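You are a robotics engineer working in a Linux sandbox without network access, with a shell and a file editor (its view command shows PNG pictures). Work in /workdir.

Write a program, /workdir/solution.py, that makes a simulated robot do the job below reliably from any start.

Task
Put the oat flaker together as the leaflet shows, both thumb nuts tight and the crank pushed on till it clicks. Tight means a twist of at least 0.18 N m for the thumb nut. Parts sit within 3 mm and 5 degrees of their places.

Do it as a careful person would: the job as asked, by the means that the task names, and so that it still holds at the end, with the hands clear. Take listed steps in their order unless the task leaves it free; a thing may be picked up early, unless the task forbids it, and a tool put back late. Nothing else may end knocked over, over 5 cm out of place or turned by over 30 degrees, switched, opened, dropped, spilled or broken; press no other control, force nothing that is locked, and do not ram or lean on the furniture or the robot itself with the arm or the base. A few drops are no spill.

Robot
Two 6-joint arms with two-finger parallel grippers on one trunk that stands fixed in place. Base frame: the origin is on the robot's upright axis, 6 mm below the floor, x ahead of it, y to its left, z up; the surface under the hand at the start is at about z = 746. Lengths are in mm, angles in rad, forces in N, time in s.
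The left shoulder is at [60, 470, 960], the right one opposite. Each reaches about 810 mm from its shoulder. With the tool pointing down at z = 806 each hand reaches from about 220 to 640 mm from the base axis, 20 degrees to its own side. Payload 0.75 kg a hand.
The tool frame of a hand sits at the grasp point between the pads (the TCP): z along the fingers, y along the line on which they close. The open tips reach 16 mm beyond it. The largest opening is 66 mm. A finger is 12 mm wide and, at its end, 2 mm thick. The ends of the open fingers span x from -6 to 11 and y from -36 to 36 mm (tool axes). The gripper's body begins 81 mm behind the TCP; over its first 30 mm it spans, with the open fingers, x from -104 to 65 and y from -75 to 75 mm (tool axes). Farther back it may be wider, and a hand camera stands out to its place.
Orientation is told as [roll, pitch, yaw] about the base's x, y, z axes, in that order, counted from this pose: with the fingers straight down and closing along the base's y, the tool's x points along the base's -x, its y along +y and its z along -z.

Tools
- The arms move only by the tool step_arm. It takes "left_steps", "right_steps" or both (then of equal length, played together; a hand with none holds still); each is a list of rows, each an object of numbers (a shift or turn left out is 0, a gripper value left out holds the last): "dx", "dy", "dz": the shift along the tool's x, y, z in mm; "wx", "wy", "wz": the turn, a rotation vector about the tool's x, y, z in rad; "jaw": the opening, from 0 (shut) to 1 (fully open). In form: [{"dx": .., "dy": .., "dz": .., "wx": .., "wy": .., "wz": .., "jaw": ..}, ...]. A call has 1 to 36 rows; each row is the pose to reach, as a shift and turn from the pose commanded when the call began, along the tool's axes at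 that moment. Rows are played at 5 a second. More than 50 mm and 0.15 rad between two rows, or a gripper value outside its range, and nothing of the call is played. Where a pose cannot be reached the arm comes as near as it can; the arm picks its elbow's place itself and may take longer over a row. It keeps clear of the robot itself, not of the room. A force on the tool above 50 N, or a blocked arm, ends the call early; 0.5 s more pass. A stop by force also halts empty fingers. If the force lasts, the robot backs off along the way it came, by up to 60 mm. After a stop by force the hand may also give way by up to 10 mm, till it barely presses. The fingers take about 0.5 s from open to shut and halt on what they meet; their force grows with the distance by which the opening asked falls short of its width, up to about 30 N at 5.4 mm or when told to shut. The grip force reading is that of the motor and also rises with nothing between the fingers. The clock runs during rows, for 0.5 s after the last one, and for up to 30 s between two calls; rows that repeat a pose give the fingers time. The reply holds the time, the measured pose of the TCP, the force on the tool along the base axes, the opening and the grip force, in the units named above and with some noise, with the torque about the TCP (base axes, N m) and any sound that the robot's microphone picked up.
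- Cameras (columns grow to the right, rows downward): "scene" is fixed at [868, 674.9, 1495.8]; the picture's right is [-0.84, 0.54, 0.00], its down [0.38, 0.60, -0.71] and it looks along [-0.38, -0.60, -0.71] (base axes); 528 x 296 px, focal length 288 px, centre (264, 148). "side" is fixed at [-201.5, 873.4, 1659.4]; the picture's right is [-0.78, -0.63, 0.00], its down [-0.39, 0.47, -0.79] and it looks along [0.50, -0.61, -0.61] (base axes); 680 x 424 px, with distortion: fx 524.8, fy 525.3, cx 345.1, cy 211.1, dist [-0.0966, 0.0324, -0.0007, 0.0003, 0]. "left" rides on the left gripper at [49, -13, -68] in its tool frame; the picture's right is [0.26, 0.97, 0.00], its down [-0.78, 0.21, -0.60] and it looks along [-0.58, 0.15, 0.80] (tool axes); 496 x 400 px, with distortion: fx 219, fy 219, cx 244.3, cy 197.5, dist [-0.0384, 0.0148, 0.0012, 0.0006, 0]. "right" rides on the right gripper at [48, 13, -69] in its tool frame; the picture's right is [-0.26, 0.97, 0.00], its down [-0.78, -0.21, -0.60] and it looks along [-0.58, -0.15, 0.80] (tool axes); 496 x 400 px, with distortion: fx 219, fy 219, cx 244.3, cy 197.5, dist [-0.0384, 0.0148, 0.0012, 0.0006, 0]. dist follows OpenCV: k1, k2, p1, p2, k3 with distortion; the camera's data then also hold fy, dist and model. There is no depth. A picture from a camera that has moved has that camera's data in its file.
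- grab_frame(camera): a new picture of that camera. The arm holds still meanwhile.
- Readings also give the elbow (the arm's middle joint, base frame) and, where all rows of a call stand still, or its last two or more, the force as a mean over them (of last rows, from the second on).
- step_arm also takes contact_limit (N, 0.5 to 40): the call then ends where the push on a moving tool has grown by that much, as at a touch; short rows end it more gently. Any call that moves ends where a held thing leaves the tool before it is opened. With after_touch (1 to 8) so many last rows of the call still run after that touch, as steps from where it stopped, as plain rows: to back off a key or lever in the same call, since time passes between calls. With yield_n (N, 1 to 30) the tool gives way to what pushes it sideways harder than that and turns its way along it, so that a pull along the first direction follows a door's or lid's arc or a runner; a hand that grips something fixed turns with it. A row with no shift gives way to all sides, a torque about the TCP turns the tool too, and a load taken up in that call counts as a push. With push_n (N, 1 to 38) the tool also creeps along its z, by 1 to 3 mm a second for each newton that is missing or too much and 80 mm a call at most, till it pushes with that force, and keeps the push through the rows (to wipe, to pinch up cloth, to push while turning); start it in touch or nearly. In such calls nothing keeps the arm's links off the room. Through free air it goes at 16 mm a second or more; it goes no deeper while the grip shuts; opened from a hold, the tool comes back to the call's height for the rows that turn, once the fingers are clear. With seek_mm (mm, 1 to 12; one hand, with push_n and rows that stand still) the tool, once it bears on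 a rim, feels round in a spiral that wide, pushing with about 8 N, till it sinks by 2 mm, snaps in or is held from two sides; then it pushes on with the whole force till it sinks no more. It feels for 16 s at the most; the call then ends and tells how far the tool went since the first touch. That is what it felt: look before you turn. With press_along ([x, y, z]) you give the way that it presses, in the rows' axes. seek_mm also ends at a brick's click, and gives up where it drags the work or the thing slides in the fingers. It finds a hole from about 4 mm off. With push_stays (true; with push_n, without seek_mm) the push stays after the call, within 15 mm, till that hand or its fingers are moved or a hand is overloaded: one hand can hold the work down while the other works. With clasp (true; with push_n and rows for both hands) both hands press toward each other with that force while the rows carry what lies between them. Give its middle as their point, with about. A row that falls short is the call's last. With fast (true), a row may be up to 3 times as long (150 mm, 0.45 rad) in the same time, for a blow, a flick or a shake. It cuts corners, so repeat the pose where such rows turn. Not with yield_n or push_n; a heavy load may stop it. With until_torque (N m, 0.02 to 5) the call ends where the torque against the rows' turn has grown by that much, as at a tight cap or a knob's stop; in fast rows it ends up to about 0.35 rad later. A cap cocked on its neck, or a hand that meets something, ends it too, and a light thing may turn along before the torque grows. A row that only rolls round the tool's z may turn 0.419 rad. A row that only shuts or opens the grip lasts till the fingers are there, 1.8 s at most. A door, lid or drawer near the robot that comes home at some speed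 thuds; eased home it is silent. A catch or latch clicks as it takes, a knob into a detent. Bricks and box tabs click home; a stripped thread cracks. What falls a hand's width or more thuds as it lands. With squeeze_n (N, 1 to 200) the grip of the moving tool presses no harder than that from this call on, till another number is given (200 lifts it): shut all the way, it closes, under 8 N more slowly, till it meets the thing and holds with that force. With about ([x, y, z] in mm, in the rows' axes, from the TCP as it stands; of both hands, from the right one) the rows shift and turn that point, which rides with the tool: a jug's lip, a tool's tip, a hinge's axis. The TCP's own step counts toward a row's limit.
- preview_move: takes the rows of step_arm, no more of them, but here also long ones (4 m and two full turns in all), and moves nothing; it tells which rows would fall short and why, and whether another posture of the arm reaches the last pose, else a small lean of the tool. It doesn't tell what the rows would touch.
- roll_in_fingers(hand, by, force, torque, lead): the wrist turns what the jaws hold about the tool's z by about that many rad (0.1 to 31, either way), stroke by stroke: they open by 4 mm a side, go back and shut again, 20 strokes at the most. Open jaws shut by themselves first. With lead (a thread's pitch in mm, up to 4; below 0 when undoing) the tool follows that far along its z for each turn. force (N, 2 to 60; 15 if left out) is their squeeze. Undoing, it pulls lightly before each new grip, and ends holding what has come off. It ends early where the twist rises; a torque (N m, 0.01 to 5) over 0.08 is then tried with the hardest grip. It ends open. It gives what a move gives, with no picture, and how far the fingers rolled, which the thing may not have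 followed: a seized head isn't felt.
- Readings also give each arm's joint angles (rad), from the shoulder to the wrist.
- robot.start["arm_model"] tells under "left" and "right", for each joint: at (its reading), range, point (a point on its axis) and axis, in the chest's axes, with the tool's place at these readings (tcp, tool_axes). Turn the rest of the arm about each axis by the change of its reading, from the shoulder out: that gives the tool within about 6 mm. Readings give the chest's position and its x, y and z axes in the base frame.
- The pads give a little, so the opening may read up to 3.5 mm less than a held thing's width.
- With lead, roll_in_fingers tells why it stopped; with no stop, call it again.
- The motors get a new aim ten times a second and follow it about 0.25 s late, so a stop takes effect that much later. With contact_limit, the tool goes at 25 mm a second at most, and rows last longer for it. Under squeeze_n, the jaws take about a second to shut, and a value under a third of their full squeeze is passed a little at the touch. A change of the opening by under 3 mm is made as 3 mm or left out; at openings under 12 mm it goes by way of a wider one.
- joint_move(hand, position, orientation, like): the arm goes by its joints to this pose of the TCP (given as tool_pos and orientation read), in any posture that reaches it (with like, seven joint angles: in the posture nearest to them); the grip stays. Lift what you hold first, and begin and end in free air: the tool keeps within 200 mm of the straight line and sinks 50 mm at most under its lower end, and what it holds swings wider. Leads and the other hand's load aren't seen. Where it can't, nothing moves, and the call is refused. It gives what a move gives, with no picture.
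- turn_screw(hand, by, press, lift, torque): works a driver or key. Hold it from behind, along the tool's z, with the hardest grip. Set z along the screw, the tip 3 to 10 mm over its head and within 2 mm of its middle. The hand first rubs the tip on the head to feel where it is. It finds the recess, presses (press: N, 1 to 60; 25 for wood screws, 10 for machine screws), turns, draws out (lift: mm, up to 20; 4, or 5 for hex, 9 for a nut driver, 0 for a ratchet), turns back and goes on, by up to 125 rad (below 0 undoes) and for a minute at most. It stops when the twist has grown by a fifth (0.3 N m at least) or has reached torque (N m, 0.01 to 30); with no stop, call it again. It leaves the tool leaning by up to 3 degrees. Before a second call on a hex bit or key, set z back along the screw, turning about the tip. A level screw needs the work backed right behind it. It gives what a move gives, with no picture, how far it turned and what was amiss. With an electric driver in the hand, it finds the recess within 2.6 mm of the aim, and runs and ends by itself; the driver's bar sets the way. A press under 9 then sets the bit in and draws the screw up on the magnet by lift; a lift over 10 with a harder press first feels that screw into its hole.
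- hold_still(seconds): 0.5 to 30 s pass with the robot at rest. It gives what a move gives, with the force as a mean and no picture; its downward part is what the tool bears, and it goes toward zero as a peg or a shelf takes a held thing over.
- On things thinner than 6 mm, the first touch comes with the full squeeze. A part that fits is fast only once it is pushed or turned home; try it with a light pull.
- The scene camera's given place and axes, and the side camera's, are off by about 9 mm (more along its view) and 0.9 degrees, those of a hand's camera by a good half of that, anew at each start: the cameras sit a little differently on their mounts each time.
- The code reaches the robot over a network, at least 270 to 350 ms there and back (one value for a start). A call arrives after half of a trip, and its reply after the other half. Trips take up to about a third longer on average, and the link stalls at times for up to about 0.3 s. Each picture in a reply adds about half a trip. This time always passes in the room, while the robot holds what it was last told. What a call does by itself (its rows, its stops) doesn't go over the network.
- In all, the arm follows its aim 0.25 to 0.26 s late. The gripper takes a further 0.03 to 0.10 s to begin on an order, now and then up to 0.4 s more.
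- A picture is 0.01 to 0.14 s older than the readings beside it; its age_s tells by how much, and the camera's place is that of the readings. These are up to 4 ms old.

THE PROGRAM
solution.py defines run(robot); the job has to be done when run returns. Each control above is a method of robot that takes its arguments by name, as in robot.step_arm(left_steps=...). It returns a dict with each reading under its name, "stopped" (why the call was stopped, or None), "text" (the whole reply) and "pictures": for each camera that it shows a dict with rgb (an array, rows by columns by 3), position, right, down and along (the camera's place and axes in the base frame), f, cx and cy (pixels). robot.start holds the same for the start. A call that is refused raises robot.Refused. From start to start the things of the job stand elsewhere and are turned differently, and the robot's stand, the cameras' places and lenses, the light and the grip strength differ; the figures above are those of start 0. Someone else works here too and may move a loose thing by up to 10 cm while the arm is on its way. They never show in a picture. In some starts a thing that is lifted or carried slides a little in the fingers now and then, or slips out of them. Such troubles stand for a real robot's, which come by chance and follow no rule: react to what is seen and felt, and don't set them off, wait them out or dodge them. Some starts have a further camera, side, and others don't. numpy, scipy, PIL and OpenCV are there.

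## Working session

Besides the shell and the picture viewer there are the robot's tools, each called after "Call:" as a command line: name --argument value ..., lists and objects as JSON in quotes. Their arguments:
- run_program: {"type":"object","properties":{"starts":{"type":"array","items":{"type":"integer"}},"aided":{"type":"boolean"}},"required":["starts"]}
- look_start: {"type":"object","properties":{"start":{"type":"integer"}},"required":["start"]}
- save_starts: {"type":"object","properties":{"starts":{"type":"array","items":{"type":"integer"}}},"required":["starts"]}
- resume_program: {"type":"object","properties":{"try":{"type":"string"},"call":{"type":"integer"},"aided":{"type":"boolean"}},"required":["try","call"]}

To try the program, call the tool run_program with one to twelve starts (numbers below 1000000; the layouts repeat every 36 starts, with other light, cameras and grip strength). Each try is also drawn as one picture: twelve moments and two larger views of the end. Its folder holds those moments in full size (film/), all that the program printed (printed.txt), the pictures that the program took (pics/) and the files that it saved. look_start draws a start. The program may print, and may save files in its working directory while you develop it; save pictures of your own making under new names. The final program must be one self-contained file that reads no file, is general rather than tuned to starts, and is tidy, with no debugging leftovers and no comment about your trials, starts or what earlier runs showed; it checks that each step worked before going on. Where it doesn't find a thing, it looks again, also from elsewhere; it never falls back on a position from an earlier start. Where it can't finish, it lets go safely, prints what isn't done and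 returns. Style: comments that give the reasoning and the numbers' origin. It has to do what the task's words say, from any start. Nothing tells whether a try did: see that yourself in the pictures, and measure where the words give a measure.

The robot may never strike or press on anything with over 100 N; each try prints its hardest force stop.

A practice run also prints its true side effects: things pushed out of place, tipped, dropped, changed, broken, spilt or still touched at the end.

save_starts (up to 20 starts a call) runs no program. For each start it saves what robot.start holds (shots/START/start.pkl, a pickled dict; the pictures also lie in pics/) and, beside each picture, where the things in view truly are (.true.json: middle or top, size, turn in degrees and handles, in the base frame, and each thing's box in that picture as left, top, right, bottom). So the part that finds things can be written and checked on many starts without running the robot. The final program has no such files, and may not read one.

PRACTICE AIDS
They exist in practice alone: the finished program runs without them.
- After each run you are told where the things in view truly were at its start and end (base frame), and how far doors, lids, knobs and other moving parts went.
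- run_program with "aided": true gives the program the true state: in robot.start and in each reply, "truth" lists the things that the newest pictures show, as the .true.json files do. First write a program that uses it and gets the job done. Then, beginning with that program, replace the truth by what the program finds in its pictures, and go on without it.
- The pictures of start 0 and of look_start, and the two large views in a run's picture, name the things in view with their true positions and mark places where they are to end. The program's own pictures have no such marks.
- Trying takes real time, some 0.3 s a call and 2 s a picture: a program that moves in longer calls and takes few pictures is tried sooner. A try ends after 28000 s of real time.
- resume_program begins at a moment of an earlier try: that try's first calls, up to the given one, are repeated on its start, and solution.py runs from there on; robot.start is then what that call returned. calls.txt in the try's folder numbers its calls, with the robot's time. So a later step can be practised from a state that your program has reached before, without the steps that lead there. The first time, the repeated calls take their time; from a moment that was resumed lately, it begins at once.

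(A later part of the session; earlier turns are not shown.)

```bash
cd /workdir && cat src/a_head.py src/b_shape.py src/d_links.py
```

```text
"""Puts the oat flaker together.  Lengths are in mm, angles in rad."""
import collections
import contextlib
import itertools
import math

import cv2
import numpy as np
from scipy.spatial import ConvexHull
from scipy.spatial.transform import Rotation

cv2.setNumThreads(1)
X, Y, Z = np.eye(3)
DEG = math.pi / 180
HANDS = ("left", "right")
OTHER = {"left": "right", "right": "left"}
SIDE = {"left": 1, "right": -1}


# ---------------------------------------------------------------- poses

def unit(v):
    return v / (np.linalg.norm(v, axis=-1, keepdims=True) + 1e-12)


def skew(v):
    return np.array([[0, -v[2], v[1]], [v[2], 0, -v[0]], [-v[1], v[0], 0]])


def rot(w):
    """Rotation matrix of a rotation vector."""
    return cv2.Rodrigues(np.asarray(w, float))[0]


def rotvec(R):
    return Rotation.from_matrix(R).as_rotvec()


def wrap(a, period=2 * math.pi):
    return (a + period / 2) % period - period / 2


def pose(p=(0, 0, 0), R=None):
    T = np.eye(4)
    T[:3, 3] = p
    if R is not None:
        T[:3, :3] = R
    return T


def inv(T):
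    return np.linalg.inv(T)


def carry(T, points):
    """Points taken along by a pose; with many poses, one row of points for each."""
    return np.asarray(points, float) @ T[..., :3, :3].swapaxes(-1, -2) + (T[:3, 3] if T.ndim == 2 else T[:, None, :3, 3])


def nudge(T, d):
    """T shifted by d[:3] and turned by d[3:6] about its own origin, both along the outer axes."""
    return pose(T[:3, 3] + d[:3], rot(d[3:6]) @ T[:3, :3])


def gap(A, B):
    """The nudge that takes B to A."""
    return np.r_[A[:3, 3] - B[:3, 3], rotvec(A[:3, :3] @ B[:3, :3].T)]


def lever(r):
    """How a nudge of one point shows at a point r farther on the same rigid thing."""
    A = np.eye(6)
    A[:3, 3:] = -skew(r)
    return A


def both(R):
    """Turns both halves of a nudge."""
    return np.kron(np.eye(2), R)


def shifted(T, v):
    return pose(T[:3, 3] + v, T[:3, :3])


def yaw_of(T):
    return math.atan2(T[1, 0] - T[0, 1], T[0, 0] + T[1, 1])


def level(p, yaw=0.0):
    return pose(p, rot(yaw * Z))


def between(A, B, t):
    return nudge(A, t * gap(B, A))


class Trouble(Exception):
    """A step has not worked; the message says what was seen or felt."""


class Stopped(Trouble):
    """The robot has ended a move early."""


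class NoWay(Trouble):
    """A move was not begun, as there is no room or reach for it."""


# ---------------------------------------------------------------- shapes

class Shape:
    """A thing as its sharp edges (for matching pictures) and convex solids (for hiding and bumping).

    An edge is kept as short pieces: middle, run, the normals of its two faces, and a flag for
    the rim of a hole (1 if it is darker inside, 2 if it may be either).  Barrels are round walls, whose outline depends on the point of view.
    """

    def __init__(self, spacing=1.5):
        self.spacing = spacing
        self.pieces, self.barrels, self.corners = [], [], []

    def line(self, a, b, n1, n2, hole=0):
        a, b = np.asarray(a, float), np.asarray(b, float)
        n = max(1, round(np.linalg.norm(b - a) / self.spacing))
        for i in range(n):
            self.pieces.append(np.r_[a + (b - a) * (i + .5) / n, (b - a) / n, n1, n2, hole])
        return self

    def ring(self, centre, r, axis=Z, hole=0):
        """The rim between a flat face that looks along the axis and a round wall."""
        n = max(12, round(2 * math.pi * r / self.spacing))
        for out in circle(axis, n):
            wall = -out if hole else out
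            self.pieces.append(np.r_[centre + r * out, np.cross(axis, out) * 2 * math.pi * r / n, axis, wall, hole])
        return self

    def solid(self, points):
        self.corners.append(np.array(points, float))
        return self

    def box(self, xs, ys, zs):
        return self.solid(list(itertools.product(xs, ys, zs)))

    def prism(self, outline, u, v, lo, hi):
        """The edges of a counter-clockwise outline in the (u, v) plane, drawn out along u x v."""
        w = np.cross(u, v)
        p = [a * u + b * v for a, b in outline]
        out = [unit(np.cross(b - a, w)) for a, b in zip(p, p[1:] + p[:1])]
        for i, (a, b) in enumerate(zip(p, p[1:] + p[:1])):
            self.line(a + lo * w, b + lo * w, -w, out[i]).line(a + hi * w, b + hi * w, w, out[i])
            if out[i] @ out[i - 1] < .85:
                self.line(a + lo * w, a + hi * w, out[i], out[i - 1])
        return self

    def lathe(self, profile, centre=(0, 0, 0), axis=Z):
        """Round walls through the (radius, height) points, which rise along the axis."""
        ends = [(np.asarray(centre) + h * axis, r) for r, h in profile]
        for (a, ra), (b, rb) in zip(ends, ends[1:]):
            if np.linalg.norm(b - a) > .01:
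                self.barrels.append((a, b, ra, rb))
                self.solid(np.r_[a + ra * circle(axis, 14), b + rb * circle(axis, 14)])
        return self

    def done(self, coarse=5.0):
        """Also lays points along the solids' edges: where two convex solids meet, an edge of one is in the other."""
        self.edges = np.array(self.pieces).reshape(-1, 13)
        hulls = [ConvexHull(c) for c in self.corners]
        planes = [np.unique(h.equations.round(5), axis=0) for h in hulls]
        self.planes = np.concatenate(planes)
        self.starts = np.cumsum([0] + [len(p) for p in planes[:-1]])
        self.hull = np.concatenate(self.corners)
        self.low, self.high = self.hull.min(0), self.hull.max(0)
        self.middle = (self.low + self.high) / 2
        self.radius = np.linalg.norm(self.hull - self.middle, axis=1).max()
        bones = []
        for h in hulls:
            for face, corner in itertools.product(range(len(h.simplices)), range(3)):
                other = h.neighbors[face, corner]
                if other > face and h.equations[face, :3] @ h.equations[other, :3] < .999:
                    a, b = h.points[np.delete(h.simplices[face], corner)]
                    bones.append(np.linspace(a, b, 2 + int(np.linalg.norm(b - a) / coarse)))
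        points = np.random.default_rng(0).uniform(self.low, self.high, (2000, 3))
        self.filling = points[self.distance(points) < -.5][:100]
        bones = np.concatenate([self.hull, self.filling[:20]] + bones)
        self.bones = bones[np.unique(np.round(bones / (.5 * coarse)), axis=0, return_index=True)[1]]
        return self

    def seen_from(self, eye):
        """Middles, runs and weights of the edges that face the eye, and the way to their lighter side if known."""
        e = self.edges
        to_eye = unit(eye - e[:, :3])
        f1, f2 = (e[:, 6:9] * to_eye).sum(1), (e[:, 9:12] * to_eye).sum(1)
        low, high = np.minimum(f1, f2), np.maximum(f1, f2)
        # a fold beside a face seen nearly edge-on melts into the outline next to it
        weight = np.where(low <= 0, 1.0, np.clip((low - .08) * 4, 0, .6))
        weight[e[:, 12] > 0] = 1.5
        keep = np.where(e[:, 12] > 0, f1 > .12, high > 0) & (weight > 0)
        rows = [np.c_[e[:, :6], weight, -e[:, 9:12] * (e[:, 12:] == 1)][keep]]
        for a, b, ra, rb in self.barrels:
            length = np.linalg.norm(b - a)
            axis, slope = (b - a) / length, (rb - ra) / length
            along = (eye - a) @ axis
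            side = eye - a - along * axis
            c = (ra + slope * along) / (np.linalg.norm(side) + 1e-9)
            if abs(c) < .97:
                n = max(1, round(length / self.spacing))
                t = (np.arange(n)[:, None] + .5) / n
                for sign in (1, -1):
                    out = c * unit(side) + sign * math.sqrt(1 - c * c) * np.cross(axis, unit(side))
                    run = b - a + (rb - ra) * out
                    rows.append(np.c_[a + ra * out + t * run, np.tile(np.r_[run / n, 1, 0, 0, 0], (n, 1))])
        e = np.concatenate(rows)
        return e[:, :3], e[:, 3:6], e[:, 6], e[:, 7:]

    def hides(self, eye, points, grow=-.5):
        """Which of the points have a solid between them and the eye."""
        rays = points - eye
        t = np.clip(rays @ (self.middle - eye) / (rays * rays).sum(1), 0, 1)
        near = np.linalg.norm(eye + t[:, None] * rays - self.middle, axis=1) < self.radius + max(grow, 0)
        hidden = np.zeros(len(points), bool)
        if near.any():
            start = self.planes[:, :3] @ eye + self.planes[:, 3] - grow
            rate = rays[near] @ self.planes[:, :3].T
            cross = -start / np.where(rate == 0, 1e-9, rate)
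            enter = np.maximum.reduceat(np.where(rate < 0, cross, 0), self.starts, axis=1)
            leave = np.minimum.reduceat(np.where(rate >= 0, cross, 1), self.starts, axis=1)
            hidden[near] = (np.maximum(enter, 0) < np.minimum(leave, 1)).any(1)
        return hidden

    def distance(self, points):
        """A lower bound of each point's distance from the solids; below zero inside."""
        d = points @ self.planes[:, :3].T + self.planes[:, 3]
        return np.maximum.reduceat(d, self.starts, axis=1).min(1)

    def nearest(self, points, cap):
        """The same for the nearest point of each row of points, up to `cap`."""
        near = ((points > self.low - cap) & (points < self.high + cap)).all(-1)
        d = np.full(near.shape, float(cap))
        if near.any():
            d[near] = np.minimum(self.distance(points[near]), cap)
        return d.min(-1)


def circle(axis, n):
    u = unit(np.cross(axis, X if abs(axis[0]) < .9 else Y))
    a = 2 * math.pi * (np.arange(n)[:, None] + .5) / n
    return np.cos(a) * u + np.sin(a) * np.cross(axis, u)


def oblong(a, b):
    return [(-a, -b), (a, -b), (a, b), (-a, b)]
# ---------------------------------------------------------------- the arms' geometry

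# Link lengths and joint ranges as robot.start["arm_model"] gives them.  The joints are waist,
# shoulder, elbow, forearm roll, wrist pitch and tool roll, all signed as on the right arm.
SHOULDER = {"left": np.array([60., 470, 960]), "right": np.array([60., -470, 960])}
UPPER_ARM, FOREARM, HAND = np.array([59.55, 0, 300]), 300.0, 199.7
LOWEST = np.array([-3.05, -1.81, .04, -3.05, -1.83, -3.05])
HIGHEST = np.array([3.05, 1.22, 3.10, 3.05, 2.19, 3.05])
FINGERS_DOWN = np.diag([-1., 1, -1])
TOOL_IN_WRIST = np.array([[0, 0, 1.], [0, 1, 0], [-1, 0, 0]])
# Where the hand cameras' pictures say they sit in the tool frame.
MOUNT = {"left": pose([48.85, -11.85, -69.35], rot([-.5435, -.418, 1.2634])),
         "right": pose([47.17, 13.45, -69.8], rot([-.4485, -.5817, 1.7585]))}


def chain(hand, q):
    """The tool's pose, and each joint's axis and a point on it."""
    waist = rot(q[0] * Z)
    elbow = SHOULDER[hand] + waist @ rot(q[1] * Y) @ UPPER_ARM
    fore = waist @ rot((q[1] + q[2] - math.pi / 2) * Y)
    wrist = elbow + FOREARM * fore[:, 0]
    rolled = fore @ rot(q[3] * X)
    last = rolled @ rot(q[4] * Y) @ rot(q[5] * X)
    axes = np.array([Z, waist[:, 1], waist[:, 1], fore[:, 0], rolled[:, 1], last[:, 0]])
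    points = np.array([SHOULDER[hand], SHOULDER[hand], elbow, wrist, wrist, wrist])
    return pose(wrist + HAND * last[:, 0], last @ TOOL_IN_WRIST), axes, points


def tool_at(hand, q):
    return chain(hand, q)[0]


def jacobian(hand, q):
    T, axes, points = chain(hand, q)
    return np.r_[np.cross(axes, T[:3, 3] - points).T, axes.T]


def joints_for(hand, T):
    """Joint angles for one pose or many, elbow up and wrist pitched down; NaN where out of reach."""
    T = np.asarray(T)
    w = T[..., :3, 3] - HAND * T[..., :3, 2] - SHOULDER[hand]
    upper, lean = np.linalg.norm(UPPER_ARM), math.atan2(UPPER_ARM[0], UPPER_ARM[2])
    c = ((w * w).sum(-1) - upper ** 2 - FOREARM ** 2) / (2 * upper * FOREARM)
    bend = np.arccos(np.where(np.abs(c) <= 1, c, np.nan))
    waist = np.arctan2(w[..., 1], w[..., 0])
    shoulder = (np.arctan2(np.hypot(w[..., 0], w[..., 1]), w[..., 2]) - lean
                - np.arctan2(FOREARM * np.sin(bend), upper + FOREARM * np.cos(bend)))
    dip = shoulder + bend + lean - math.pi / 2
    fore = np.stack([np.cos(waist) * np.cos(dip), np.sin(waist) * np.cos(dip), -np.sin(dip)], -1)
    side = np.stack([-np.sin(waist), np.cos(waist), 0 * waist], -1)
    M = np.stack([fore, side, np.cross(fore, side)], -2) @ T[..., :3, :3] @ TOOL_IN_WRIST.T
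    return np.stack([waist, shoulder, bend + lean, np.arctan2(M[..., 1, 0], -M[..., 2, 0]),
                     np.arccos(np.clip(M[..., 0, 0], -1, 1)), np.arctan2(M[..., 0, 1], M[..., 0, 2])], -1)


def weight_torques(hand, q, load=0.0):
    """The torque (N m) of the links' weight and a held load (kg) about each joint.

    The masses are rough ones for an arm of this class; only the proportions matter,
    as the give per N m is estimated.
    """
    T, axes, points = chain(hand, q)
    masses = [(.8, (points[1] + points[2]) / 2, 2), (.85, (points[2] + points[3]) / 2, 3),
              (.75, points[3] + 90 * T[:3, 2], 5), (load, T[:3, 3], 5)]
    torque = np.zeros(6)
    for mass, centre, last in masses:
        torque[:last] += (np.cross(centre - points, -.00981 * mass * Z) * axes).sum(1)[:last]
    return torque


def leaning(heading, tilt, roll=0.0):
    """The tool's axes when its fingers point down and, by `tilt`, toward the heading."""
    return rot(heading * Z) @ rot(-tilt * Y) @ FINGERS_DOWN @ rot(roll * Z)
```

```bash
cd /workdir && cat src/e_parts.py src/l_steps.py
```

```text
# ---------------------------------------------------------------- the kit and the hand

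# The kit's sizes were measured in close pictures and are given for its largest make; all parts
# share one factor, which is estimated.  Each part's frame is as in the finished flaker: x away
# from the robot, z up, the origin under its middle.
ROD_Y, ROD_TOP = 56.0, 142.9
SADDLE, BLOCK_HIGH, CLAMP_HIGH, PLATE_HIGH = 85.5, 19.6, 16.0, 14.0
SEAT_X, SEAT_FLOOR, SHAFT = 17.5, 9.0, 4.9
SOCKET = np.array([-52., 84, 0])
BASE_HIGH, TRAY, TRAY_FLOOR = 24.0, np.array([163, 138]), 5.0


def mirrored(half):
    return half + [(-u, v) for u, v in half[::-1]]


def base_shape():
    s = Shape(2).prism(oblong(75, 100), X, Y, -17.8, 0).box((-75, 75), (-100, 100), (-BASE_HIGH, 0))
    for y in (ROD_Y, -ROD_Y):
        groove = [np.array([u, v + y, 0]) for u, v in oblong(55.7, 9.77)]
        for a, b in zip(groove, groove[1:] + groove[:1]):
            s.line(a, b, Z, unit(np.cross(Z, b - a)), hole=1)
        s.lathe([(2.8, 0), (2.8, ROD_TOP - 1)], y * Y).ring(y * Y + ROD_TOP * Z, 2.1)
    s.lathe([(10.3, 0), (10.3, 21.7)], SOCKET).ring(SOCKET + 21.7 * Z, 10.3).ring(SOCKET + 21.7 * Z, 7.4, hole=1)
    return s.ring(0 * Z, 26.4, hole=1)


def side_shape():
    post = [(55.2, 110), (51.6, 115.4), (40.6, 115.4), (37, 110), (37, SADDLE)]
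    s = Shape(2).prism(mirrored([(55.2, 0)] + post), X, Z, -9, 9).box((-55.2, 55.2), (-9, 9), (0, SADDLE))
    for sign in (1, -1):
        s.solid([(sign * u, y, v) for u, v in [(55.2, SADDLE)] + post for y in (-9, 9)])
    return s.ring(SADDLE * Z, 3.6, hole=1)


def block_shape():
    h, a, b = BLOCK_HIGH, SEAT_X + 5.4, SEAT_X - 5.4
    half = [(36.6, 0), (36.6, h), (a + 1.3, h), (a, h - 2), (a, SEAT_FLOOR), (b, SEAT_FLOOR), (b, h - 2), (b - 1.3, h)]
    s = Shape(1.2).prism(mirrored(half), X, Z, -9, 9).box((-36.6, 36.6), (-9, 9), (0, SEAT_FLOOR))
    for xs in ((-36.6, -a), (-b, b), (a, 36.6)):
        s.box(xs, (-9, 9), (0, h))
    return s.ring(h * Z, 3.55, hole=1).ring(0 * Z, 3.55, -Z, hole=1)


def slab_shape(a, b, h, holes):
    s = Shape(1.3).prism(oblong(a, b), X, Y, 0, h).box((-a, a), (-b, b), (0, h))
    for y, r, kind in holes:
        s.ring(y * Y + h * Z, r, hole=kind).ring(y * Y, r, -Z, hole=kind)
    return s


def roller_shape(right_end):
    s = Shape().lathe([(17, -43.5), (17, 43.5)], axis=Y).ring(43.5 * Y, 17, Y).ring(-43.5 * Y, 17, -Y)
    s.lathe([(SHAFT, 43.5), (SHAFT, 67.4)], axis=Y).ring(67.4 * Y, SHAFT, Y)
    return s.lathe([(SHAFT, -right_end), (SHAFT, -43.5)], axis=Y).ring(-right_end * Y, SHAFT, -Y)


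def crank_shape():
    """The origin is at the mouth of the hub."""
    s = Shape(1.2).lathe([(10.8, -24), (10.8, 0)], axis=Y).ring(0 * Y, 10.8, Y).ring(-24 * Y, 10.8, -Y)
    s.prism([(-6.8, -79.6), (6.8, -79.6), (6.8, -10), (-6.8, -10)], X, Z, 19.4, 23.8)
    s.box((-6.8, 6.8), (-23.8, -19.4), (-79.6, 0)).ring(0 * Y, 5.3, Y, hole=1)
    return s.lathe([(10.8, -65), (10.8, -25)], -72 * Z, Y).ring(-72 * Z - 65.6 * Y, 9.8, -Y)


def hopper_shape():
    s = Shape(2).lathe([(16, 0), (16, 16), (48, 63), (48, 86)]).ring(0 * Z, 16, -Z)
    return s.ring(86 * Z, 48).ring(86 * Z, 45.3, hole=1)


def lid_shape():
    s = Shape().lathe([(50, 8), (50, 15)]).ring(8 * Z, 50, -Z).ring(15 * Z, 50).lathe([(43, 0), (43, 8)])
    return s.lathe([(8, 15), (8, 26)]).lathe([(12, 26), (12, 37)]).ring(26 * Z, 12, -Z).ring(38 * Z, 11)


def tray_shape(holders):
    a, b = TRAY
    s = Shape(4).prism([(a, 10 - b), (a, b - 10), (a - 10, b), (10 - a, b), (-a, b - 10), (-a, 10 - b),
                        (10 - a, -b), (a - 10, -b)], X, Y, 1, 10).box((-a, a), (-b, b), (0, TRAY_FLOOR))
    for sign in (1, -1):
        s.box(((a - 6) * sign, a * sign), (-b, b), (0, 11)).box((-a, a), ((b - 6) * sign, b * sign), (0, 11))
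    for x, y, r, h in holders:
        s.solid(np.array([x, y, 0]) + np.r_[r * circle(Z, 8), r * circle(Z, 8) + h * Z])
    return s


SHAPES = {kind: shape.done(12 if "tray" in kind else 5) for kind, shape in {
    "base": base_shape(), "side": side_shape(), "block": block_shape(), "crank": crank_shape(),
    "clamp": slab_shape(36.5, 9, CLAMP_HIGH, [(0, 3.57, 1)]), "hopper": hopper_shape(), "lid": lid_shape(),
    "plate": slab_shape(26.9, 74.9, PLATE_HIGH, [(0, 16.85, 2), (ROD_Y, 3.8, 1), (-ROD_Y, 3.8, 1)]),
    "long roller": roller_shape(91.4), "short roller": roller_shape(67.4),
    "nut": Shape(1).lathe([(7.8, 0), (7.8, 5)]).lathe([(12.5, 5), (12.5, 18)]).ring(5 * Z, 12.5, -Z)
    .ring(18 * Z, 12.5).ring(18 * Z, 3.05, hole=1),
    "cup": Shape().lathe([(24, 0), (27.9, 52)]).ring(0 * Z, 24, -Z).ring(52 * Z, 27.9).ring(52 * Z, 24.8, hole=2),
    "brush": Shape().lathe([(6.6, 0), (6.6, 22), (7.8, 45), (7, 78), (7, 90), (9.4, 115)]).ring(115 * Z, 9.4),
    "left tray": tray_shape([(-27, 22, 11, 27), (93.5, 40.5, 3, 36), (93.5, 100, 3, 36)]),
    "right tray": tray_shape([(95, 72, 21, 20)] + [(x, y, 10, 24) for x in (-120, -46) for y in (-9, 99)]),
}.items()}

# kg, from the volumes and materials
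MASS = {"side": .12, "block": .03, "clamp": .03, "plate": .07, "nut": .05, "cup": .06, "brush": .015,
        "long roller": .3, "short roller": .3, "crank": .1, "hopper": .15, "lid": .07}


# The turns after which a part is as before: an axis, and into how many equal steps (0: any turn).
SYMMETRY = {"side": (Z, 2), "block": (Z, 2), "clamp": (Z, 2), "plate": (Z, 2), "nut": (Z, 0), "cup": (Z, 0),
            "brush": (Z, 0), "hopper": (Z, 0), "lid": (Z, 0), "long roller": (Y, 0), "short roller": (Y, 0),
            "crank": (Z, 1)}


def turned(T, axis, steps):
    return T @ np.array([pose(R=rot(a * axis)) for a in np.linspace(0, 2 * math.pi, steps or 24, endpoint=False)])


# How a part lies when laid out (the crank flat, nuts also aslant on a tray's rim), and how
# else it may after a fall: turns from upright, in degrees.
LAID_OUT = {"crank": [-90 * Y], "nut": [0 * X, 35 * X]}
FALLEN = {"side": [90 * X, 90 * Y], "block": [90 * X, 180 * X], "clamp": [90 * X], "nut": [90 * X, 180 * X],
          "cup": [86 * X, 180 * X], "brush": [89 * X], "hopper": [57 * X, 90 * X, 180 * X],
          "lid": [149 * X, 180 * X], "crank": [90 * Y]}


def rests(kind, size, fallen=False):
    """The ways in which a part can lie: its pose over a spot, and the yaws that differ."""
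    shape, (axis, steps), found = SHAPES[kind], SYMMETRY[kind], []
    for turn in LAID_OUT.get(kind, [0 * X]) + FALLEN.get(kind, []) * fallen:
        R = rot(turn * DEG)
        foot = np.r_[(R @ shape.middle)[:2], (shape.hull @ R[2]).min()]
        step = min(30 * DEG, 9 / shape.radius)
        period = 2 * math.pi if abs(R[2] @ axis) < .99 else 2 * math.pi / steps if steps else step
        found.append((pose(-foot * size, R), np.arange(0, period, step)))
    return found


def finger_pose(sign, opening):
    return pose(sign * opening / 2 * Y, np.diag([1., sign, 1]))


# A finger in the tool frame, y counted from the inside of its tip.  The fingers part by 5
# degrees from the tips back.  The three edges are those that the hand's camera always sees.
TIP_FAR, TIP_NEAR, TIP_BACK = np.array([-1.6, 0, 16.3]), np.array([8.1, 0, 16.3]), np.array([8.1, 2.1, 16.3])
INNER_END, OUTER_END = np.array([-22.1, 5.6, -40.6]), np.array([14.6, 15.8, -15.6])
FINGER = (Shape().solid([TIP_FAR, TIP_NEAR, TIP_BACK, TIP_FAR + 2.1 * Y, OUTER_END, (-13, 15.8, -15.6), INNER_END,
                         (19, 5.2, -36), (19, 25, -36), (-22, 27, -40.6)])
          .solid([(x, y, z) for y in (6, 28) for x, z in [(-22, -40), (19, -35), (27, -41), (31, -49), (29, -56),
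                                                          (21, -80), (-21, -80), (-25, -54)]]).done())
# the rail, the motor and wrist, the housing on the far side and the camera
PALM = (Shape().box((-22, 22), (-76, 76), (-107, -79)).box((-35, 35), (-34, 34), (-230, -107))
        .box((-120, -35), (-23, 23), (-146, -98)).box((20, 65), (-24, 24), (-95, -71)).done(10))
# The robot's own deck, which overhangs the table when the robot stands close.
DECK = Shape().box((-200, 185), (-610, 610), (785, 835)).done(500)


def open_fingers():
    s = Shape(1).box((0, 1), (0, 1), (-200, -199))
    for sign in (1, -1):
        for a, b in ((TIP_FAR, INNER_END), (TIP_BACK, OUTER_END), (TIP_FAR, TIP_NEAR)):
            s.line(*carry(finger_pose(sign, 66), [a, b]), -Z, Z)
    return s.done()


# ---------------------------------------------------------------- the leaflet

GROOVE, RECESS, BLOCK_Z = 6.5, 5.0, 80.0
AXLE_Z, CLAMP_Z = BLOCK_Z + SEAT_FLOOR + SHAFT, BLOCK_Z + BLOCK_HIGH
PLATE_Z = CLAMP_Z + CLAMP_HIGH
NUT_Z = PLATE_Z + PLATE_HIGH
HOPPER_Z = NUT_Z - 15


class Step:
    """A part's seat on the base.  It comes in against `way`, and meets its guide `mouth` before the seat.

    `drop` is how far before the seat it may be let go, where the fingers have no room to go on.
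    """

    def __init__(self, kind, seat, mouth, drop=0.0, way=Z):
        self.kind, self.seat, self.mouth, self.drop, self.way = kind, np.array(seat, float), mouth, drop, way
        self.name = kind if KIT[kind][1] == 1 else ("left " if seat[1] > 0 else "right ") + kind
        self.body, self.done = None, False

    def place(self, scout):
        return scout.base.T @ pose(self.seat * scout.belief.size)

    def ends(self, scout):
        """The poses in which the part may be let go, and its straight way out from there."""
        way = scout.base.T[:3, :3] @ self.way
        symmetry = (Y, 0) if self.kind == "crank" else SYMMETRY[self.kind]
        return turned(shifted(self.place(scout), way * self.drop), *symmetry), way * (self.mouth * scout.belief.size + 12)


def leaflet():
    def pair(kind, z, drop=0.0):
        return [Step(kind, (0, y, z), ROD_TOP - z, drop) for y in (ROD_Y, -ROD_Y)]

    # The two rollers are one step; with the rear one in first, the hand can lean away from it.
    return ([Step("cup", (0, 0, -RECESS), RECESS)] + pair("side", -GROOVE) + pair("block", BLOCK_Z)
            + [Step("short roller", (SEAT_X, 0, AXLE_Z), 10, 2), Step("long roller", (-SEAT_X, 0, AXLE_Z), 10, 2)]
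            + pair("clamp", CLAMP_Z, 3) + [Step("plate", (0, 0, PLATE_Z), ROD_TOP - PLATE_Z)] + pair("nut", NUT_Z)
            + [Step("hopper", (0, 0, HOPPER_Z), 15), Step("lid", (0, 0, HOPPER_Z + 79), 7),
               Step("crank", (-SEAT_X, -73, AXLE_Z), 18.4, 7, -Y), Step("brush", SOCKET, 21.7)])
```

```bash
cd /workdir && cat src/i_arm.py
```

```text
# ---------------------------------------------------------------- moving and looking

class Arm:
    """One arm with its camera.  It is told true poses and works out what to command.

    Rows count from the commanded pose, so that is tracked in `aim`, as joint angles.  A joint
    rests off its aim by its sag under weight, and trails it by its friction, which grows with
    the load; both are made up for, and what is left is learnt for each way of turning.
    """

    SAG = np.array([0, 2.85, 3.3, 8, 5, 0]) / 1000  # rad for each N m
    DRAG = np.array([4.2, 3, 1.5, 3.5, 2, 8]) / 1000
    DRAG_PER_TORQUE = np.array([0, 1.5, 2.2, 5, 5, 0]) / 1000
    TRUST = np.array([.5, .6, .5, .2, .2, .15])  # the wrist's joints stop at random within 4 mrad

    def __init__(self, robot, belief, room, hand):
        self.robot, self.belief, self.room, self.hand = robot, belief, room, hand
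        self.aim, self.sure, self.learnt = None, False, np.zeros((2, 6))
        self.opening = 66.0  # as asked for; the belief has it as read

    @property
    def tool(self):
        return self.belief.tool(self.hand)

    @property
    def load(self):
        return self.belief.held(self.hand)

    @property
    def width(self):
        return self.belief.jaws[self.hand]

    @property
    def joints(self):
        q = self.belief.q[self.hand]
        return q + self.belief.error(self.hand, q)

    def note(self, reply):
        for hand, sign in zip(HANDS, (-1, 1)):
            angles = np.array(reply[hand + "_joint angles"])
            self.belief.moved(hand, np.delete(angles, 2) * [sign, 1, 1, sign, 1, sign])
            self.belief.jaws[hand] = reply[hand + "_gripper_width"]
        return reply

    def jump(self, q):
        """Goes to these joint readings with a joint move, after which the commanded pose is known exactly."""
        T, sign = tool_at(self.hand, q), -1 if self.hand == "left" else 1
        reply = self.robot.joint_move(
            hand=self.hand, position=T[:3, 3].tolist(), like=np.insert(q * [sign, 1, 1, sign, 1, sign], 2, 0).tolist(),
            orientation=Rotation.from_matrix(T[:3, :3] @ FINGERS_DOWN).as_euler("xyz").tolist())
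        self.aim, self.sure = q.copy(), True
        self.note(reply)

    def aims_for(self, path):
        """The aims that take the joints along a path of true angles, and the way each turns last."""
        hand, before, aims = self.hand, self.belief.q[self.hand], []
        for i, true in enumerate(path):
            q = true - self.belief.error(hand, true)
            torque = self.belief.torques(hand, true)
            drag = self.DRAG + self.DRAG_PER_TORQUE * np.abs(torque)
            low, high = -self.SAG * torque - drag + self.learnt[0], -self.SAG * torque + drag + self.learnt[1]
            if i == 0:
                way = np.clip(2 * (self.aim - before - low) / np.maximum(high - low, .002) - 1, -1, 1)
            way = np.clip(way + (q - before) / .0015, -1, 1)
            aims.append(q + low + (high - low) * (way + 1) / 2)
            before = q
        return aims, way

    def send(self, aims, **options):
        """Plays aims as rows; steps that are too long for a row are split."""
        poses, before = [], self.aim
        for aim in aims:
            step = gap(tool_at(self.hand, aim), tool_at(self.hand, before))
            parts = max(1, math.ceil(np.linalg.norm(step[:3]) / 47), math.ceil(np.linalg.norm(step[3:]) / .14))
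            poses += [before + (aim - before) * (i + 1) / parts for i in range(parts)]
            before = aim
        for first in range(0, len(poses), 36):
            back = inv(tool_at(self.hand, self.aim))
            steps = [gap(back @ tool_at(self.hand, q), np.eye(4)) for q in poses[first:first + 36]]
            rows = [dict(zip(("dx", "dy", "dz", "wx", "wy", "wz"), s.tolist()), jaw=self.opening / 66) for s in steps]
            reply = self.note(self.robot.step_arm(**{self.hand + "_steps": rows}, **options))
            self.aim = poses[first:first + 36][-1]
            if reply["stopped"] or "out of reach" in reply["text"]:
                self.aim, self.sure = self.belief.q[self.hand].copy(), False
                raise Stopped(f"the {self.hand} arm stopped: {reply['stopped'] or 'out of reach'}")
        return reply

    def follow(self, path, speed, free=True, rest=0, wait=0, **options):
        """Goes along true joint angles at about `speed` mm a row, after `wait` still rows and before `rest` more."""
        path = np.array([self.joints] + list(path))
        tools = [tool_at(self.hand, q) for q in path]
        steps = np.array([gap(b, a) for a, b in zip(tools, tools[1:])])
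        rows = np.maximum.reduce([np.linalg.norm(steps[:, :3], axis=1) / speed,
                                  np.linalg.norm(steps[:, 3:], axis=1) / np.minimum(.13, speed / 150),
                                  np.abs(np.diff(path, axis=0)).max(1) / .2]) + 1e-6
        along = np.r_[0, np.cumsum(rows)]
        count = math.ceil(along[-1] + min(2, along[-1]))
        pace = np.minimum(np.minimum(np.arange(count) + 1, count - np.arange(count)) / 3, 1)
        marks = np.cumsum(pace) / pace.sum() * along[-1]
        aims, way = self.aims_for(np.stack([np.interp(marks, along, column) for column in path.T], 1))
        reply = self.send([self.aim] * wait + aims + aims[-1:] * rest, **options)
        if free and not self.sure:
            self.aim = self.aim + np.clip(self.joints - path[-1], -.05, .05) * .8
        elif free:
            miss = np.clip(path[-1] - self.joints, -.008, .008) * self.TRUST
            self.learnt = np.clip(self.learnt + miss * np.array([way < -.9, way > .9]), -.02, .02)
        return reply

    def path_through(self, poses):
        """Joint angles for poses that lie close together, or None where the arm can't follow them."""
        path = joints_for(self.hand, poses)
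        fine = (path > LOWEST + [0, 0, .33, .02, 0, .02]).all() and (path < HIGHEST - .02).all()
        return path if fine and np.abs(np.diff(path, axis=0)).max() < .5 else None

    def slide(self, T, speed=12, free=True, rest=0, **options):
        """Goes straight to a true pose."""
        d = gap(T, self.tool)
        count = 2 + int(np.linalg.norm(d[:3]) / 12 + np.linalg.norm(d[3:]) / .08)
        path = self.path_through([nudge(self.tool, d * t) for t in np.linspace(0, 1, count)])
        if path is None:
            raise NoWay(f"the {self.hand} arm can't go straight there")
        self.follow(path[1:], speed, free, rest, **options)

    def approach(self, T, tolerance, across=0 * Z):
        """Slides to a pose in free air, and again while it is further off than that, the way `across` aside."""
        for _ in range(3):
            self.slide(T, 6, rest=1)
            miss = gap(T, self.tool)
            if self.load:
                miss = gap(T @ self.load.T, self.tool @ self.load.T)
            if np.linalg.norm(miss[:3] - .7 * (miss[:3] @ across) * across) < tolerance:
                return

    def ascent(self, T, height):
        """The way up from T, drawn in toward the shoulder where the arm would be too near its full length."""
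        poses, wrist = [], T[:3, 3] - HAND * T[:3, 2] - SHOULDER[self.hand]
        for h in np.linspace(0, height, 2 + int(height / 12)):
            level_reach = math.sqrt(max(max(600 ** 2, wrist @ wrist) - (wrist[2] + h) ** 2, 1))
            poses.append(shifted(T, h * Z - unit(wrist * [1, 1, 0]) * max(0, np.hypot(*wrist[:2]) - level_reach)))
        return self.path_through(poses)

    def gaps(self, path, cap=20):
        opening = max(self.width, self.opening)
        return self.room.clearance(self.hand, [tool_at(self.hand, q) for q in path], opening, self.load, cap=cap)

    def route(self, T):
        """The lowest way up, across and down to T that keeps 20 mm clear, or else the clearest; and its gaps."""
        start, ways = self.tool, []
        ends = self.gaps([self.joints, joints_for(self.hand, T)])
        higher = max(start[2, 3], T[2, 3])
        # things may have been moved since they were seen, so an empty hand crosses above them all
        far = self.room.frame is not None and not self.load and np.linalg.norm(gap(T, start)[:2]) > 80
        least = self.room.table + 175 if far else -np.inf
        for lift, top in [(0, least), (30, least)] + [(30, max(higher + h, least)) for h in (0, 40, 90, 150, 220)]:
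            up, down = (self.ascent(E, max(lift, top - E[2, 3])) for E in (start, T))
            if up is None or down is None:
                continue
            count = 2 + int(np.abs((up[-1] - down[-1]) * [650, 600, 500, 200, 220, 120]).sum() / 25)
            path = np.r_[up[1:], np.linspace(up[-1], down[-1], count)[1:-1], down[::-1]]
            # near its ends the way need be no clearer than the ends are
            places, gaps = np.array([tool_at(self.hand, q)[:3, 3] for q in path]), self.gaps(path)
            away = np.linalg.norm(places[:, None] - [start[:3, 3], T[:3, 3]], axis=2)
            spare = (gaps - np.minimum((ends - 1 + .15 * away).min(1), 20)).min()
            if spare >= 0:
                return path, gaps
            if (gaps > np.minimum((np.minimum(ends, 3) - 1.5 + .02 * away).min(1), 6)).all():
                ways.append((spare, path, gaps))
        if not ways:
            raise NoWay(f"the {self.hand} arm finds no clear way")
        return max(ways, key=lambda way: way[0])[1:]

    def travel(self, T):
        """The arm trails its aim and so cuts corners; it goes the slower the less room there is."""
        path, gaps = self.route(T)
        self.follow(path, np.interp(gaps, (3, 20), (6, 28 if self.load else 42)), rest=1)
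        if not self.sure and self.gaps([self.joints], 30)[0] >= 30:
            self.jump(self.aim)

    def grip(self, opening, **options):
        """Sets the opening and waits for the fingers."""
        self.opening = float(np.clip(opening, 0, 66))
        self.send([self.aim] * 3, **options)

    def look(self):
        pic = Picture(self.robot.grab_frame(camera=self.hand)["pictures"][self.hand])
        # the picture's own pose is the finest reading of the joints
        q = joints_for(self.hand, pic.told @ inv(MOUNT[self.hand]))
        if np.abs(q - self.belief.q[self.hand]).max() < .02:
            self.belief.moved(self.hand, q)
        return pic

    def facing(self, point, R, distance, above=25 * DEG):
        """The tool pose with axes R whose camera has the point `above` its axis, clear of the fingers."""
        ray = MOUNT[self.hand][:3, :3] @ [0, -math.sin(above), math.cos(above)]
        return pose(point - R @ (MOUNT[self.hand][:3, 3] + distance * ray), R)

    def heading(self, point):
        return math.atan2(*(point - SHOULDER[self.hand])[1::-1])

    def view(self, point, distance, turn=0.0, tilt=0.0, roll=0.0, toll=None):
        """Goes where the camera sees the point, as nearly as may be from the side and distance asked.

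        `toll` gives a further cost for each place of the camera.
        """
        options, self.opening = [], self.opening if self.load else 66.0
        for swing, lean, far in itertools.product((0, -.3, .3, -.6, .6, -1, 1), np.arange(-20, 101, 15) * DEG,
                                                  (1, 1.15, 1.35, 1.6, 2, 2.5)):
            T = self.facing(point, leaning(self.heading(point) + turn + swing, lean, roll), distance * far)
            options.append((abs(swing) + 1.5 * abs(lean - tilt) + 3 * (far - 1), T))
        costs, tools = (np.array(column) for column in zip(*options))
        costs += .5 * strain(self.hand, tools)
        if toll:
            costs[np.isfinite(costs)] += [toll(T @ MOUNT[self.hand]) for T in tools[np.isfinite(costs)]]
        for i in np.argsort(costs)[:100]:
            if np.isfinite(costs[i]) and self.gaps([joints_for(self.hand, tools[i])], 25)[0] >= 25:
                with contextlib.suppress(NoWay):
                    return self.travel(tools[i])
        raise NoWay(f"the {self.hand} camera finds no place to look from")

    def park(self):
        if np.linalg.norm(gap(self.tool, PARKED[self.hand])[:3]) > 50:
            self.travel(PARKED[self.hand])
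```

```bash
cd /workdir && cat src/m_fit.py src/n_nut.py src/z_run.py
```

```text
# ---------------------------------------------------------------- handling the parts

class Guide:
    """The straight way of a held part into its seat.  Heights count from the seat, along that way."""

    # where to try next, when a part bears on a rim: shifts across the way, and a turn about it
    TRIES = [(0, 0, 0), (0, 0, 0), (0, .9, .012), (0, -.9, -.012), (0, 0, 0), (1.2, 0, .02), (-1.2, 0, -.02),
             (0, 1.5, -.01), (0, -1.5, .01), (1.5, 1.5, 0), (-1.5, -1.5, 0), (1.5, -1.5, .03), (-1.5, 1.5, -.03)]

    def __init__(self, fitter, arm, step, seat):
        self.fitter, self.scout, self.arm, self.step, self.body = fitter, fitter.scout, arm, step, arm.load
        self.seat = shifted(inv(self.scout.base.T) @ seat, -step.drop * step.way)
        self.mouth = step.mouth * arm.belief.size

    def tool(self, height, u=0.0, v=0.0, turn=0.0):
        way = self.step.way
        offset = np.r_[height * way + u * X + v * np.cross(way, X), turn * way]
        return self.scout.base.T @ nudge(self.seat, offset) @ inv(self.body.T)

    @property
    def reached(self):
        return (inv(self.scout.base.T) @ self.arm.belief.where(self.body) - self.seat)[:3, 3] @ self.step.way

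    def push(self, height, *offset):
        self.arm.belief.jolt(self.scout.flaker, (1, 1, .1, .001, .001, .01))
        speed = 2 if self.reached - height < 15 else 4
        self.arm.slide(self.tool(height, *offset), speed, free=False, rest=1)

    def enter(self, rim, *observers):
        """Gets the part past a rim.  The arm is soft, so a part that bears on the rim just stays behind its aim."""
        depth = min(10, rim - self.step.drop + 2)
        for attempt, offset in enumerate(self.TRIES):
            if not any(offset):
                self.arm.approach(self.tool(rim + 6), 3)
                self.fitter.check_load(self.arm, *observers)
            self.arm.approach(self.tool(rim + 3, *offset), 1, across=self.step.way)
            self.push(rim - depth, *offset)
            LOG('ENTRY', self.step.name, attempt, 'depth %.1f of %.1f' % (rim - self.reached, depth))
            if self.reached < rim - .45 * depth:
                return
        raise Trouble(f"the {self.step.name} doesn't find its way in")


class Fitter:
    """Takes parts up, sets them down and fits them."""

    def __init__(self, scout):
        self.scout, self.belief, self.room, self.arms = scout, scout.belief, scout.room, scout.arms

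    def opening_for(self, arm, tool, body, width, spares):
        """The opening that leaves most room on both faces of the fingers, on their way to or from `tool`."""
        way = [withdrawn(tool, back) for back in (0, 10, 25)]
        gaps = [min(spare / 2, self.room.clearance(arm.hand, way, min(66, width + spare), but=[body], alone=True).min())
                for spare in spares]
        return min(66, width + spares[np.argmax(gaps)])

    def take(self, leg):
        arm, body, scout = self.arms[leg.hand], leg.body, self.scout
        wanted = inv(body.T) @ leg.tool
        self.arms[OTHER[leg.hand]].park()
        arm.opening = self.opening_for(arm, leg.tool, body, leg.width, (7, 10, 14, 18, 24, 30))
        arm.travel(withdrawn(leg.tool, 55))
        for back in (22, 0):
            scout.review(arm, scout.glance(arm))
            if scout.lost_at is not None:
                raise Trouble("things are not where they were")
            arm.approach(withdrawn(body.T @ wanted, back), 2 + back / 10)
        arm.grip(0)
        if not -4.5 < arm.width - leg.width < 6:
            missed = arm.width
            self.let_go(arm, body)
            raise Trouble(f"the fingers closed to {missed:.0f} mm on the {body.kind}")
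        # the fingers square the part up to themselves, but leave it as it was within their plane
        offset = gap(inv(body.T @ wanted) @ arm.tool, np.eye(4)) * [1, 0, 1, 0, 1, 0]
        body.T, body.hand, body.fitted = inv(leg.grip @ nudge(np.eye(4), offset)), arm.hand, False
        self.belief.open(body, (1, .8, 1, .03, .04, .04))
        arm.slide(shifted(arm.tool, LIFT * Z), 7, free=False)
        self.check_load(arm)
        return arm

    def check_load(self, arm, *observers):
        """Measures how the part sits in the fingers, in which it may have slid."""
        body, seen = arm.load, []
        self.belief.loosen(body, (1, .2, 1, .01, .03, .01))
        for viewer in (arm,) + observers:
            pic = self.scout.glance(viewer)
            seen.append(self.scout.refresh(viewer, pic, body)
                        or viewer is arm and self.scout.refresh(viewer, pic, body, (4, 4, 4, .15, .15, .15)))
        if not any(seen):
            raise Trouble(f"the {body.kind} is not to be seen in the fingers")

    def let_go(self, arm, body):
        arm.grip(self.opening_for(arm, arm.tool, body, arm.width + 2, (4, 7, 10, 14)))
        if body.hand:
            self.belief.hand_over(body, None, (1, 1, 2, .03, .03, .03))
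        arm.slide(withdrawn(arm.tool, 55), 6, free=False)

    def set_down(self, arm, spot=None):
        """Stands the part that is held on the spot or, if the grip doesn't allow that, on any free one."""
        body, planner = arm.load, Planner(self.scout, arm.load)
        T = planner.best_pose([] if spot is None else [planner.stop_at(spot)])
        T = planner.best_pose(planner.spots()) if T is None else T
        if T is None:
            raise NoWay(f"there is no place to set the {body.kind} down")
        self.arms[OTHER[arm.hand]].park()
        arm.travel(shifted(T, 35 * Z) @ inv(body.T))
        self.check_load(arm)
        arm.approach(shifted(T, 5 * Z) @ inv(body.T), 2)
        arm.slide(shifted(T, -2 * Z) @ inv(body.T), 3, free=False)
        self.let_go(arm, body)
        self.scout.review(arm, self.scout.glance(arm))

    def insert(self, arm, step, seat):
        """Lines the part up over its guide with both cameras, and takes it down to its seat."""
        guide, other = Guide(self, arm, step, seat), self.arms[OTHER[arm.hand]]
        other.park()
        arm.travel(guide.tool(guide.mouth + 12))
        self.scout.watch(other, arm.load)
        guide.enter(guide.mouth, other)
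        other.park()
        if step.kind == "side":
            guide.push(GROOVE + 6)
            guide.enter(GROOVE)
        if guide.mouth > 8 and step.kind not in ("side", "nut"):
            guide.push(step.drop - 2 * (not step.drop))
        LOG('SEAT', step.name, 'height %.1f' % guide.reached)
        self.let_go(arm, arm.load)

    def verify(self, arm, step, body):
        pic = self.scout.glance(arm)
        seen = self.scout.refresh(arm, pic, body) or self.scout.refresh(arm, pic, body, (3, 3, 5, .05, .05, .05))
        offsets = [gap(body.T, T) for T in turned(step.place(self.scout), *SYMMETRY[step.kind])]
        offset = min(offsets, key=lambda d: np.linalg.norm(d[3:]))
        LOG('VERIFY', step.name, seen, offset[:3], offset[3:] / DEG)
        body.fitted = step.done = True


# ---------------------------------------------------------------- the thumb nuts

class Spanner:
    """Runs a nut down its rod and tightens it, in strokes about the rod.

    Mostly the rod is too far off for an upright hand, so the hand leans and swings round it.
    The pads slip on the nut at about twice the twist asked for, so they can't strip the thread.
    """

    PITCH = 1.0
    TIGHT = .18 + .05  # N m: what is asked, and the scatter of the wrist's friction

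    def __init__(self, fitter, step, body):
        self.fitter, self.scout, self.belief, self.step, self.body = fitter, fitter.scout, fitter.belief, step, body
        sweeps = [(self.sweep(arm, tilt), tilt, arm) for arm in fitter.arms.values() for tilt in np.arange(0, 61, 7.5) * DEG]
        self.axes, self.tilt, self.arm = max(sweeps, key=lambda s: len(s[0]) * (1 - s[1] / 3))
        if len(self.axes) < 4:
            raise NoWay(f"no hand can turn the {step.name}")
        self.width, self.friction = 25 * self.belief.size, []

    def tools(self, axes, sink=0.0):
        head = np.r_[self.step.place(self.scout)[:2, 3], self.body.T[2, 3] + 12 * self.belief.size - sink]
        return np.array([pose(head - R @ PAD, R) for R in axes])

    def sweep(self, arm, tilt):
        """The tool's axes, 10 degrees apart, along the longest clockwise stroke with that lean."""
        heading = arm.heading(self.body.T[:3, 3])
        axes = np.array([leaning(heading - a * DEG, tilt) for a in range(-140, 141, 10)])
        tools, middle = self.tools(axes), len(axes) // 2
        fine = (strain(arm.hand, tools) < 2.2) & np.isfinite(strain(arm.hand, withdrawn(tools[middle], 55)))
        if fine.any():
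            fine[fine] = arm.room.clearance(arm.hand, tools[fine], 40, but=[self.body, self.scout.base], alone=True) > 1
        first, last = middle - np.argmin(np.r_[fine[middle::-1], 0]), middle + np.argmin(np.r_[fine[middle:], 0])
        return axes[first + 1:last]

    def swing(self, axes, opening, sink=0.0):
        """Sets the fingers and swings the hand; gives the torque on it about the rod, as the last joint feels it."""
        arm = self.arm
        path = arm.path_through(self.tools(axes, sink))
        if path is None:
            raise NoWay(f"the {arm.hand} arm can't swing round the {self.step.name}")
        wait, arm.opening = 2 * (opening != arm.opening), opening
        reply = arm.follow(path, 20, free=bool(opening), rest=1, wait=wait)
        if not opening and abs(arm.width - self.width) > 4:
            raise Trouble(f"the fingers have lost the {self.step.name}")
        return -(reply[arm.hand + "_moment"] @ arm.tool[:3, 2]) / math.cos(self.tilt)

    def stroke(self, pieces, sink):
        """Turns the nut in so many pieces and swings back; gives the twist after each."""
        cuts = np.linspace(0, len(self.axes) - 1, pieces + 1).round().astype(int)
        felt = [self.swing(self.axes[a:b + 1], 0, sink) for a, b in zip(cuts, cuts[1:])]
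        sunk = min(self.PITCH * (len(self.axes) - 1) / 36, max(self.height, 0))
        self.body.T = shifted(self.body.T, -sunk * Z)
        self.belief.loosen(self.body, (.2, .2, .5, .01, .01, .01))
        self.friction.append(-self.swing(self.axes[::-1], self.width + 12))
        LOG('STROKE', np.array(felt) - np.mean(self.friction), 'friction', self.friction[-1], 'height', self.height)
        return np.array(felt) - np.mean(self.friction)

    @property
    def height(self):
        return self.body.T[2, 3] - self.step.place(self.scout)[2, 3]

    def line_up(self):
        self.scout.refresh(self.arm, self.scout.glance(self.arm), self.body)
        self.arm.approach(self.tools(self.axes)[0], 2)

    def run(self):
        """Gives the twist at which the pads slip on the nut, or 0 if it never stops turning."""
        arm, half = self.arm, self.axes[:len(self.axes) // 2 + 1]
        self.fitter.arms[OTHER[arm.hand]].park()
        arm.opening = self.width + 12
        arm.travel(withdrawn(self.tools(half)[-1], 30))
        self.scout.refresh(arm, self.scout.glance(arm), self.body)
        arm.slide(self.tools(half)[-1], 6)
        self.friction.append(-self.swing(half[::-1], arm.opening))
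        twist, slips = 0.0, 0
        # the thread takes six turns
        for count in range(math.ceil(10 * 36 / (len(self.axes) - 1))):
            if count % 5 == 0:
                self.line_up()
            if slips or self.stroke(1, 2 if self.height > 3 else .5)[0] > .11:
                felt = np.sort(self.stroke(min(6, len(self.axes) - 1), 0))
                slips = slips + 1 if np.median(felt) > .1 else 0
                twist = max(twist, felt[-2]) * bool(slips)
                if twist > self.TIGHT or slips == 3:
                    break
        self.swing(half, arm.opening)
        arm.slide(withdrawn(arm.tool, 55), 6)
        return twist


# ---------------------------------------------------------------- the job

class Job:
    def __init__(self, robot):
        self.belief = Belief()
        self.room = Room(self.belief)
        self.arms = {hand: Arm(robot, self.belief, self.room, hand) for hand in HANDS}
        self.scout = Scout(self.belief, self.room, self.arms)
        self.fitter, self.steps = Fitter(self.scout), leaflet()
        self.arms["left"].note(robot.start)

    def prepare(self):
        for hand, arm in self.arms.items():
            arm.jump(joints_for(hand, PARKED[hand]))
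        self.scout.find_base()
        for hand in ("right", "left"):
            self.arms[OTHER[hand]].park()
            self.scout.calibrate(self.arms[hand])
            self.scout.survey(hand, [kind for kind in KIT if KIT[kind][0] == hand])

    def attempt(self, step):
        """Takes a part of the step's kind one leg on: to its seat, or to a spot from which it can be taken better."""
        scout, fitter = self.scout, self.fitter
        if scout.lost_at is not None or not any(body.kind == step.kind for body in scout.loose):
            scout.find_again()
        legs = [Planner(scout, body).first_leg(step) for body in scout.loose if body.kind == step.kind]
        if not any(legs):
            raise NoWay(f"no grip takes a {step.kind} to its place" if legs else f"no {step.kind} is to be seen")
        leg = min(filter(None, legs), key=lambda leg: leg.cost)
        arm = fitter.take(leg)
        planner = Planner(scout, leg.body)
        seat = planner.best_pose([planner.seat(step)] * (leg.spot is None))
        if seat is None:
            fitter.set_down(arm, leg.spot)
        else:
            fitter.insert(arm, step, seat)
            if step.kind == "nut":
                spanner = Spanner(fitter, step, leg.body)
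                LOG('TWIST', spanner.run(), spanner.arm.hand, spanner.tilt / DEG, len(spanner.axes))
                arm = spanner.arm
            fitter.verify(arm, step, leg.body)

    def work(self):
        for step in self.steps:
            for _ in range(5):
                if not step.done:
                    try:
                        self.attempt(step)
                    except Trouble as trouble:
                        LOG('TROUBLE', trouble)
                        if self.scout.lost_at is None:
                            raise


def run(robot):
    job = Job(robot)
    job.prepare()
    job.work()
```

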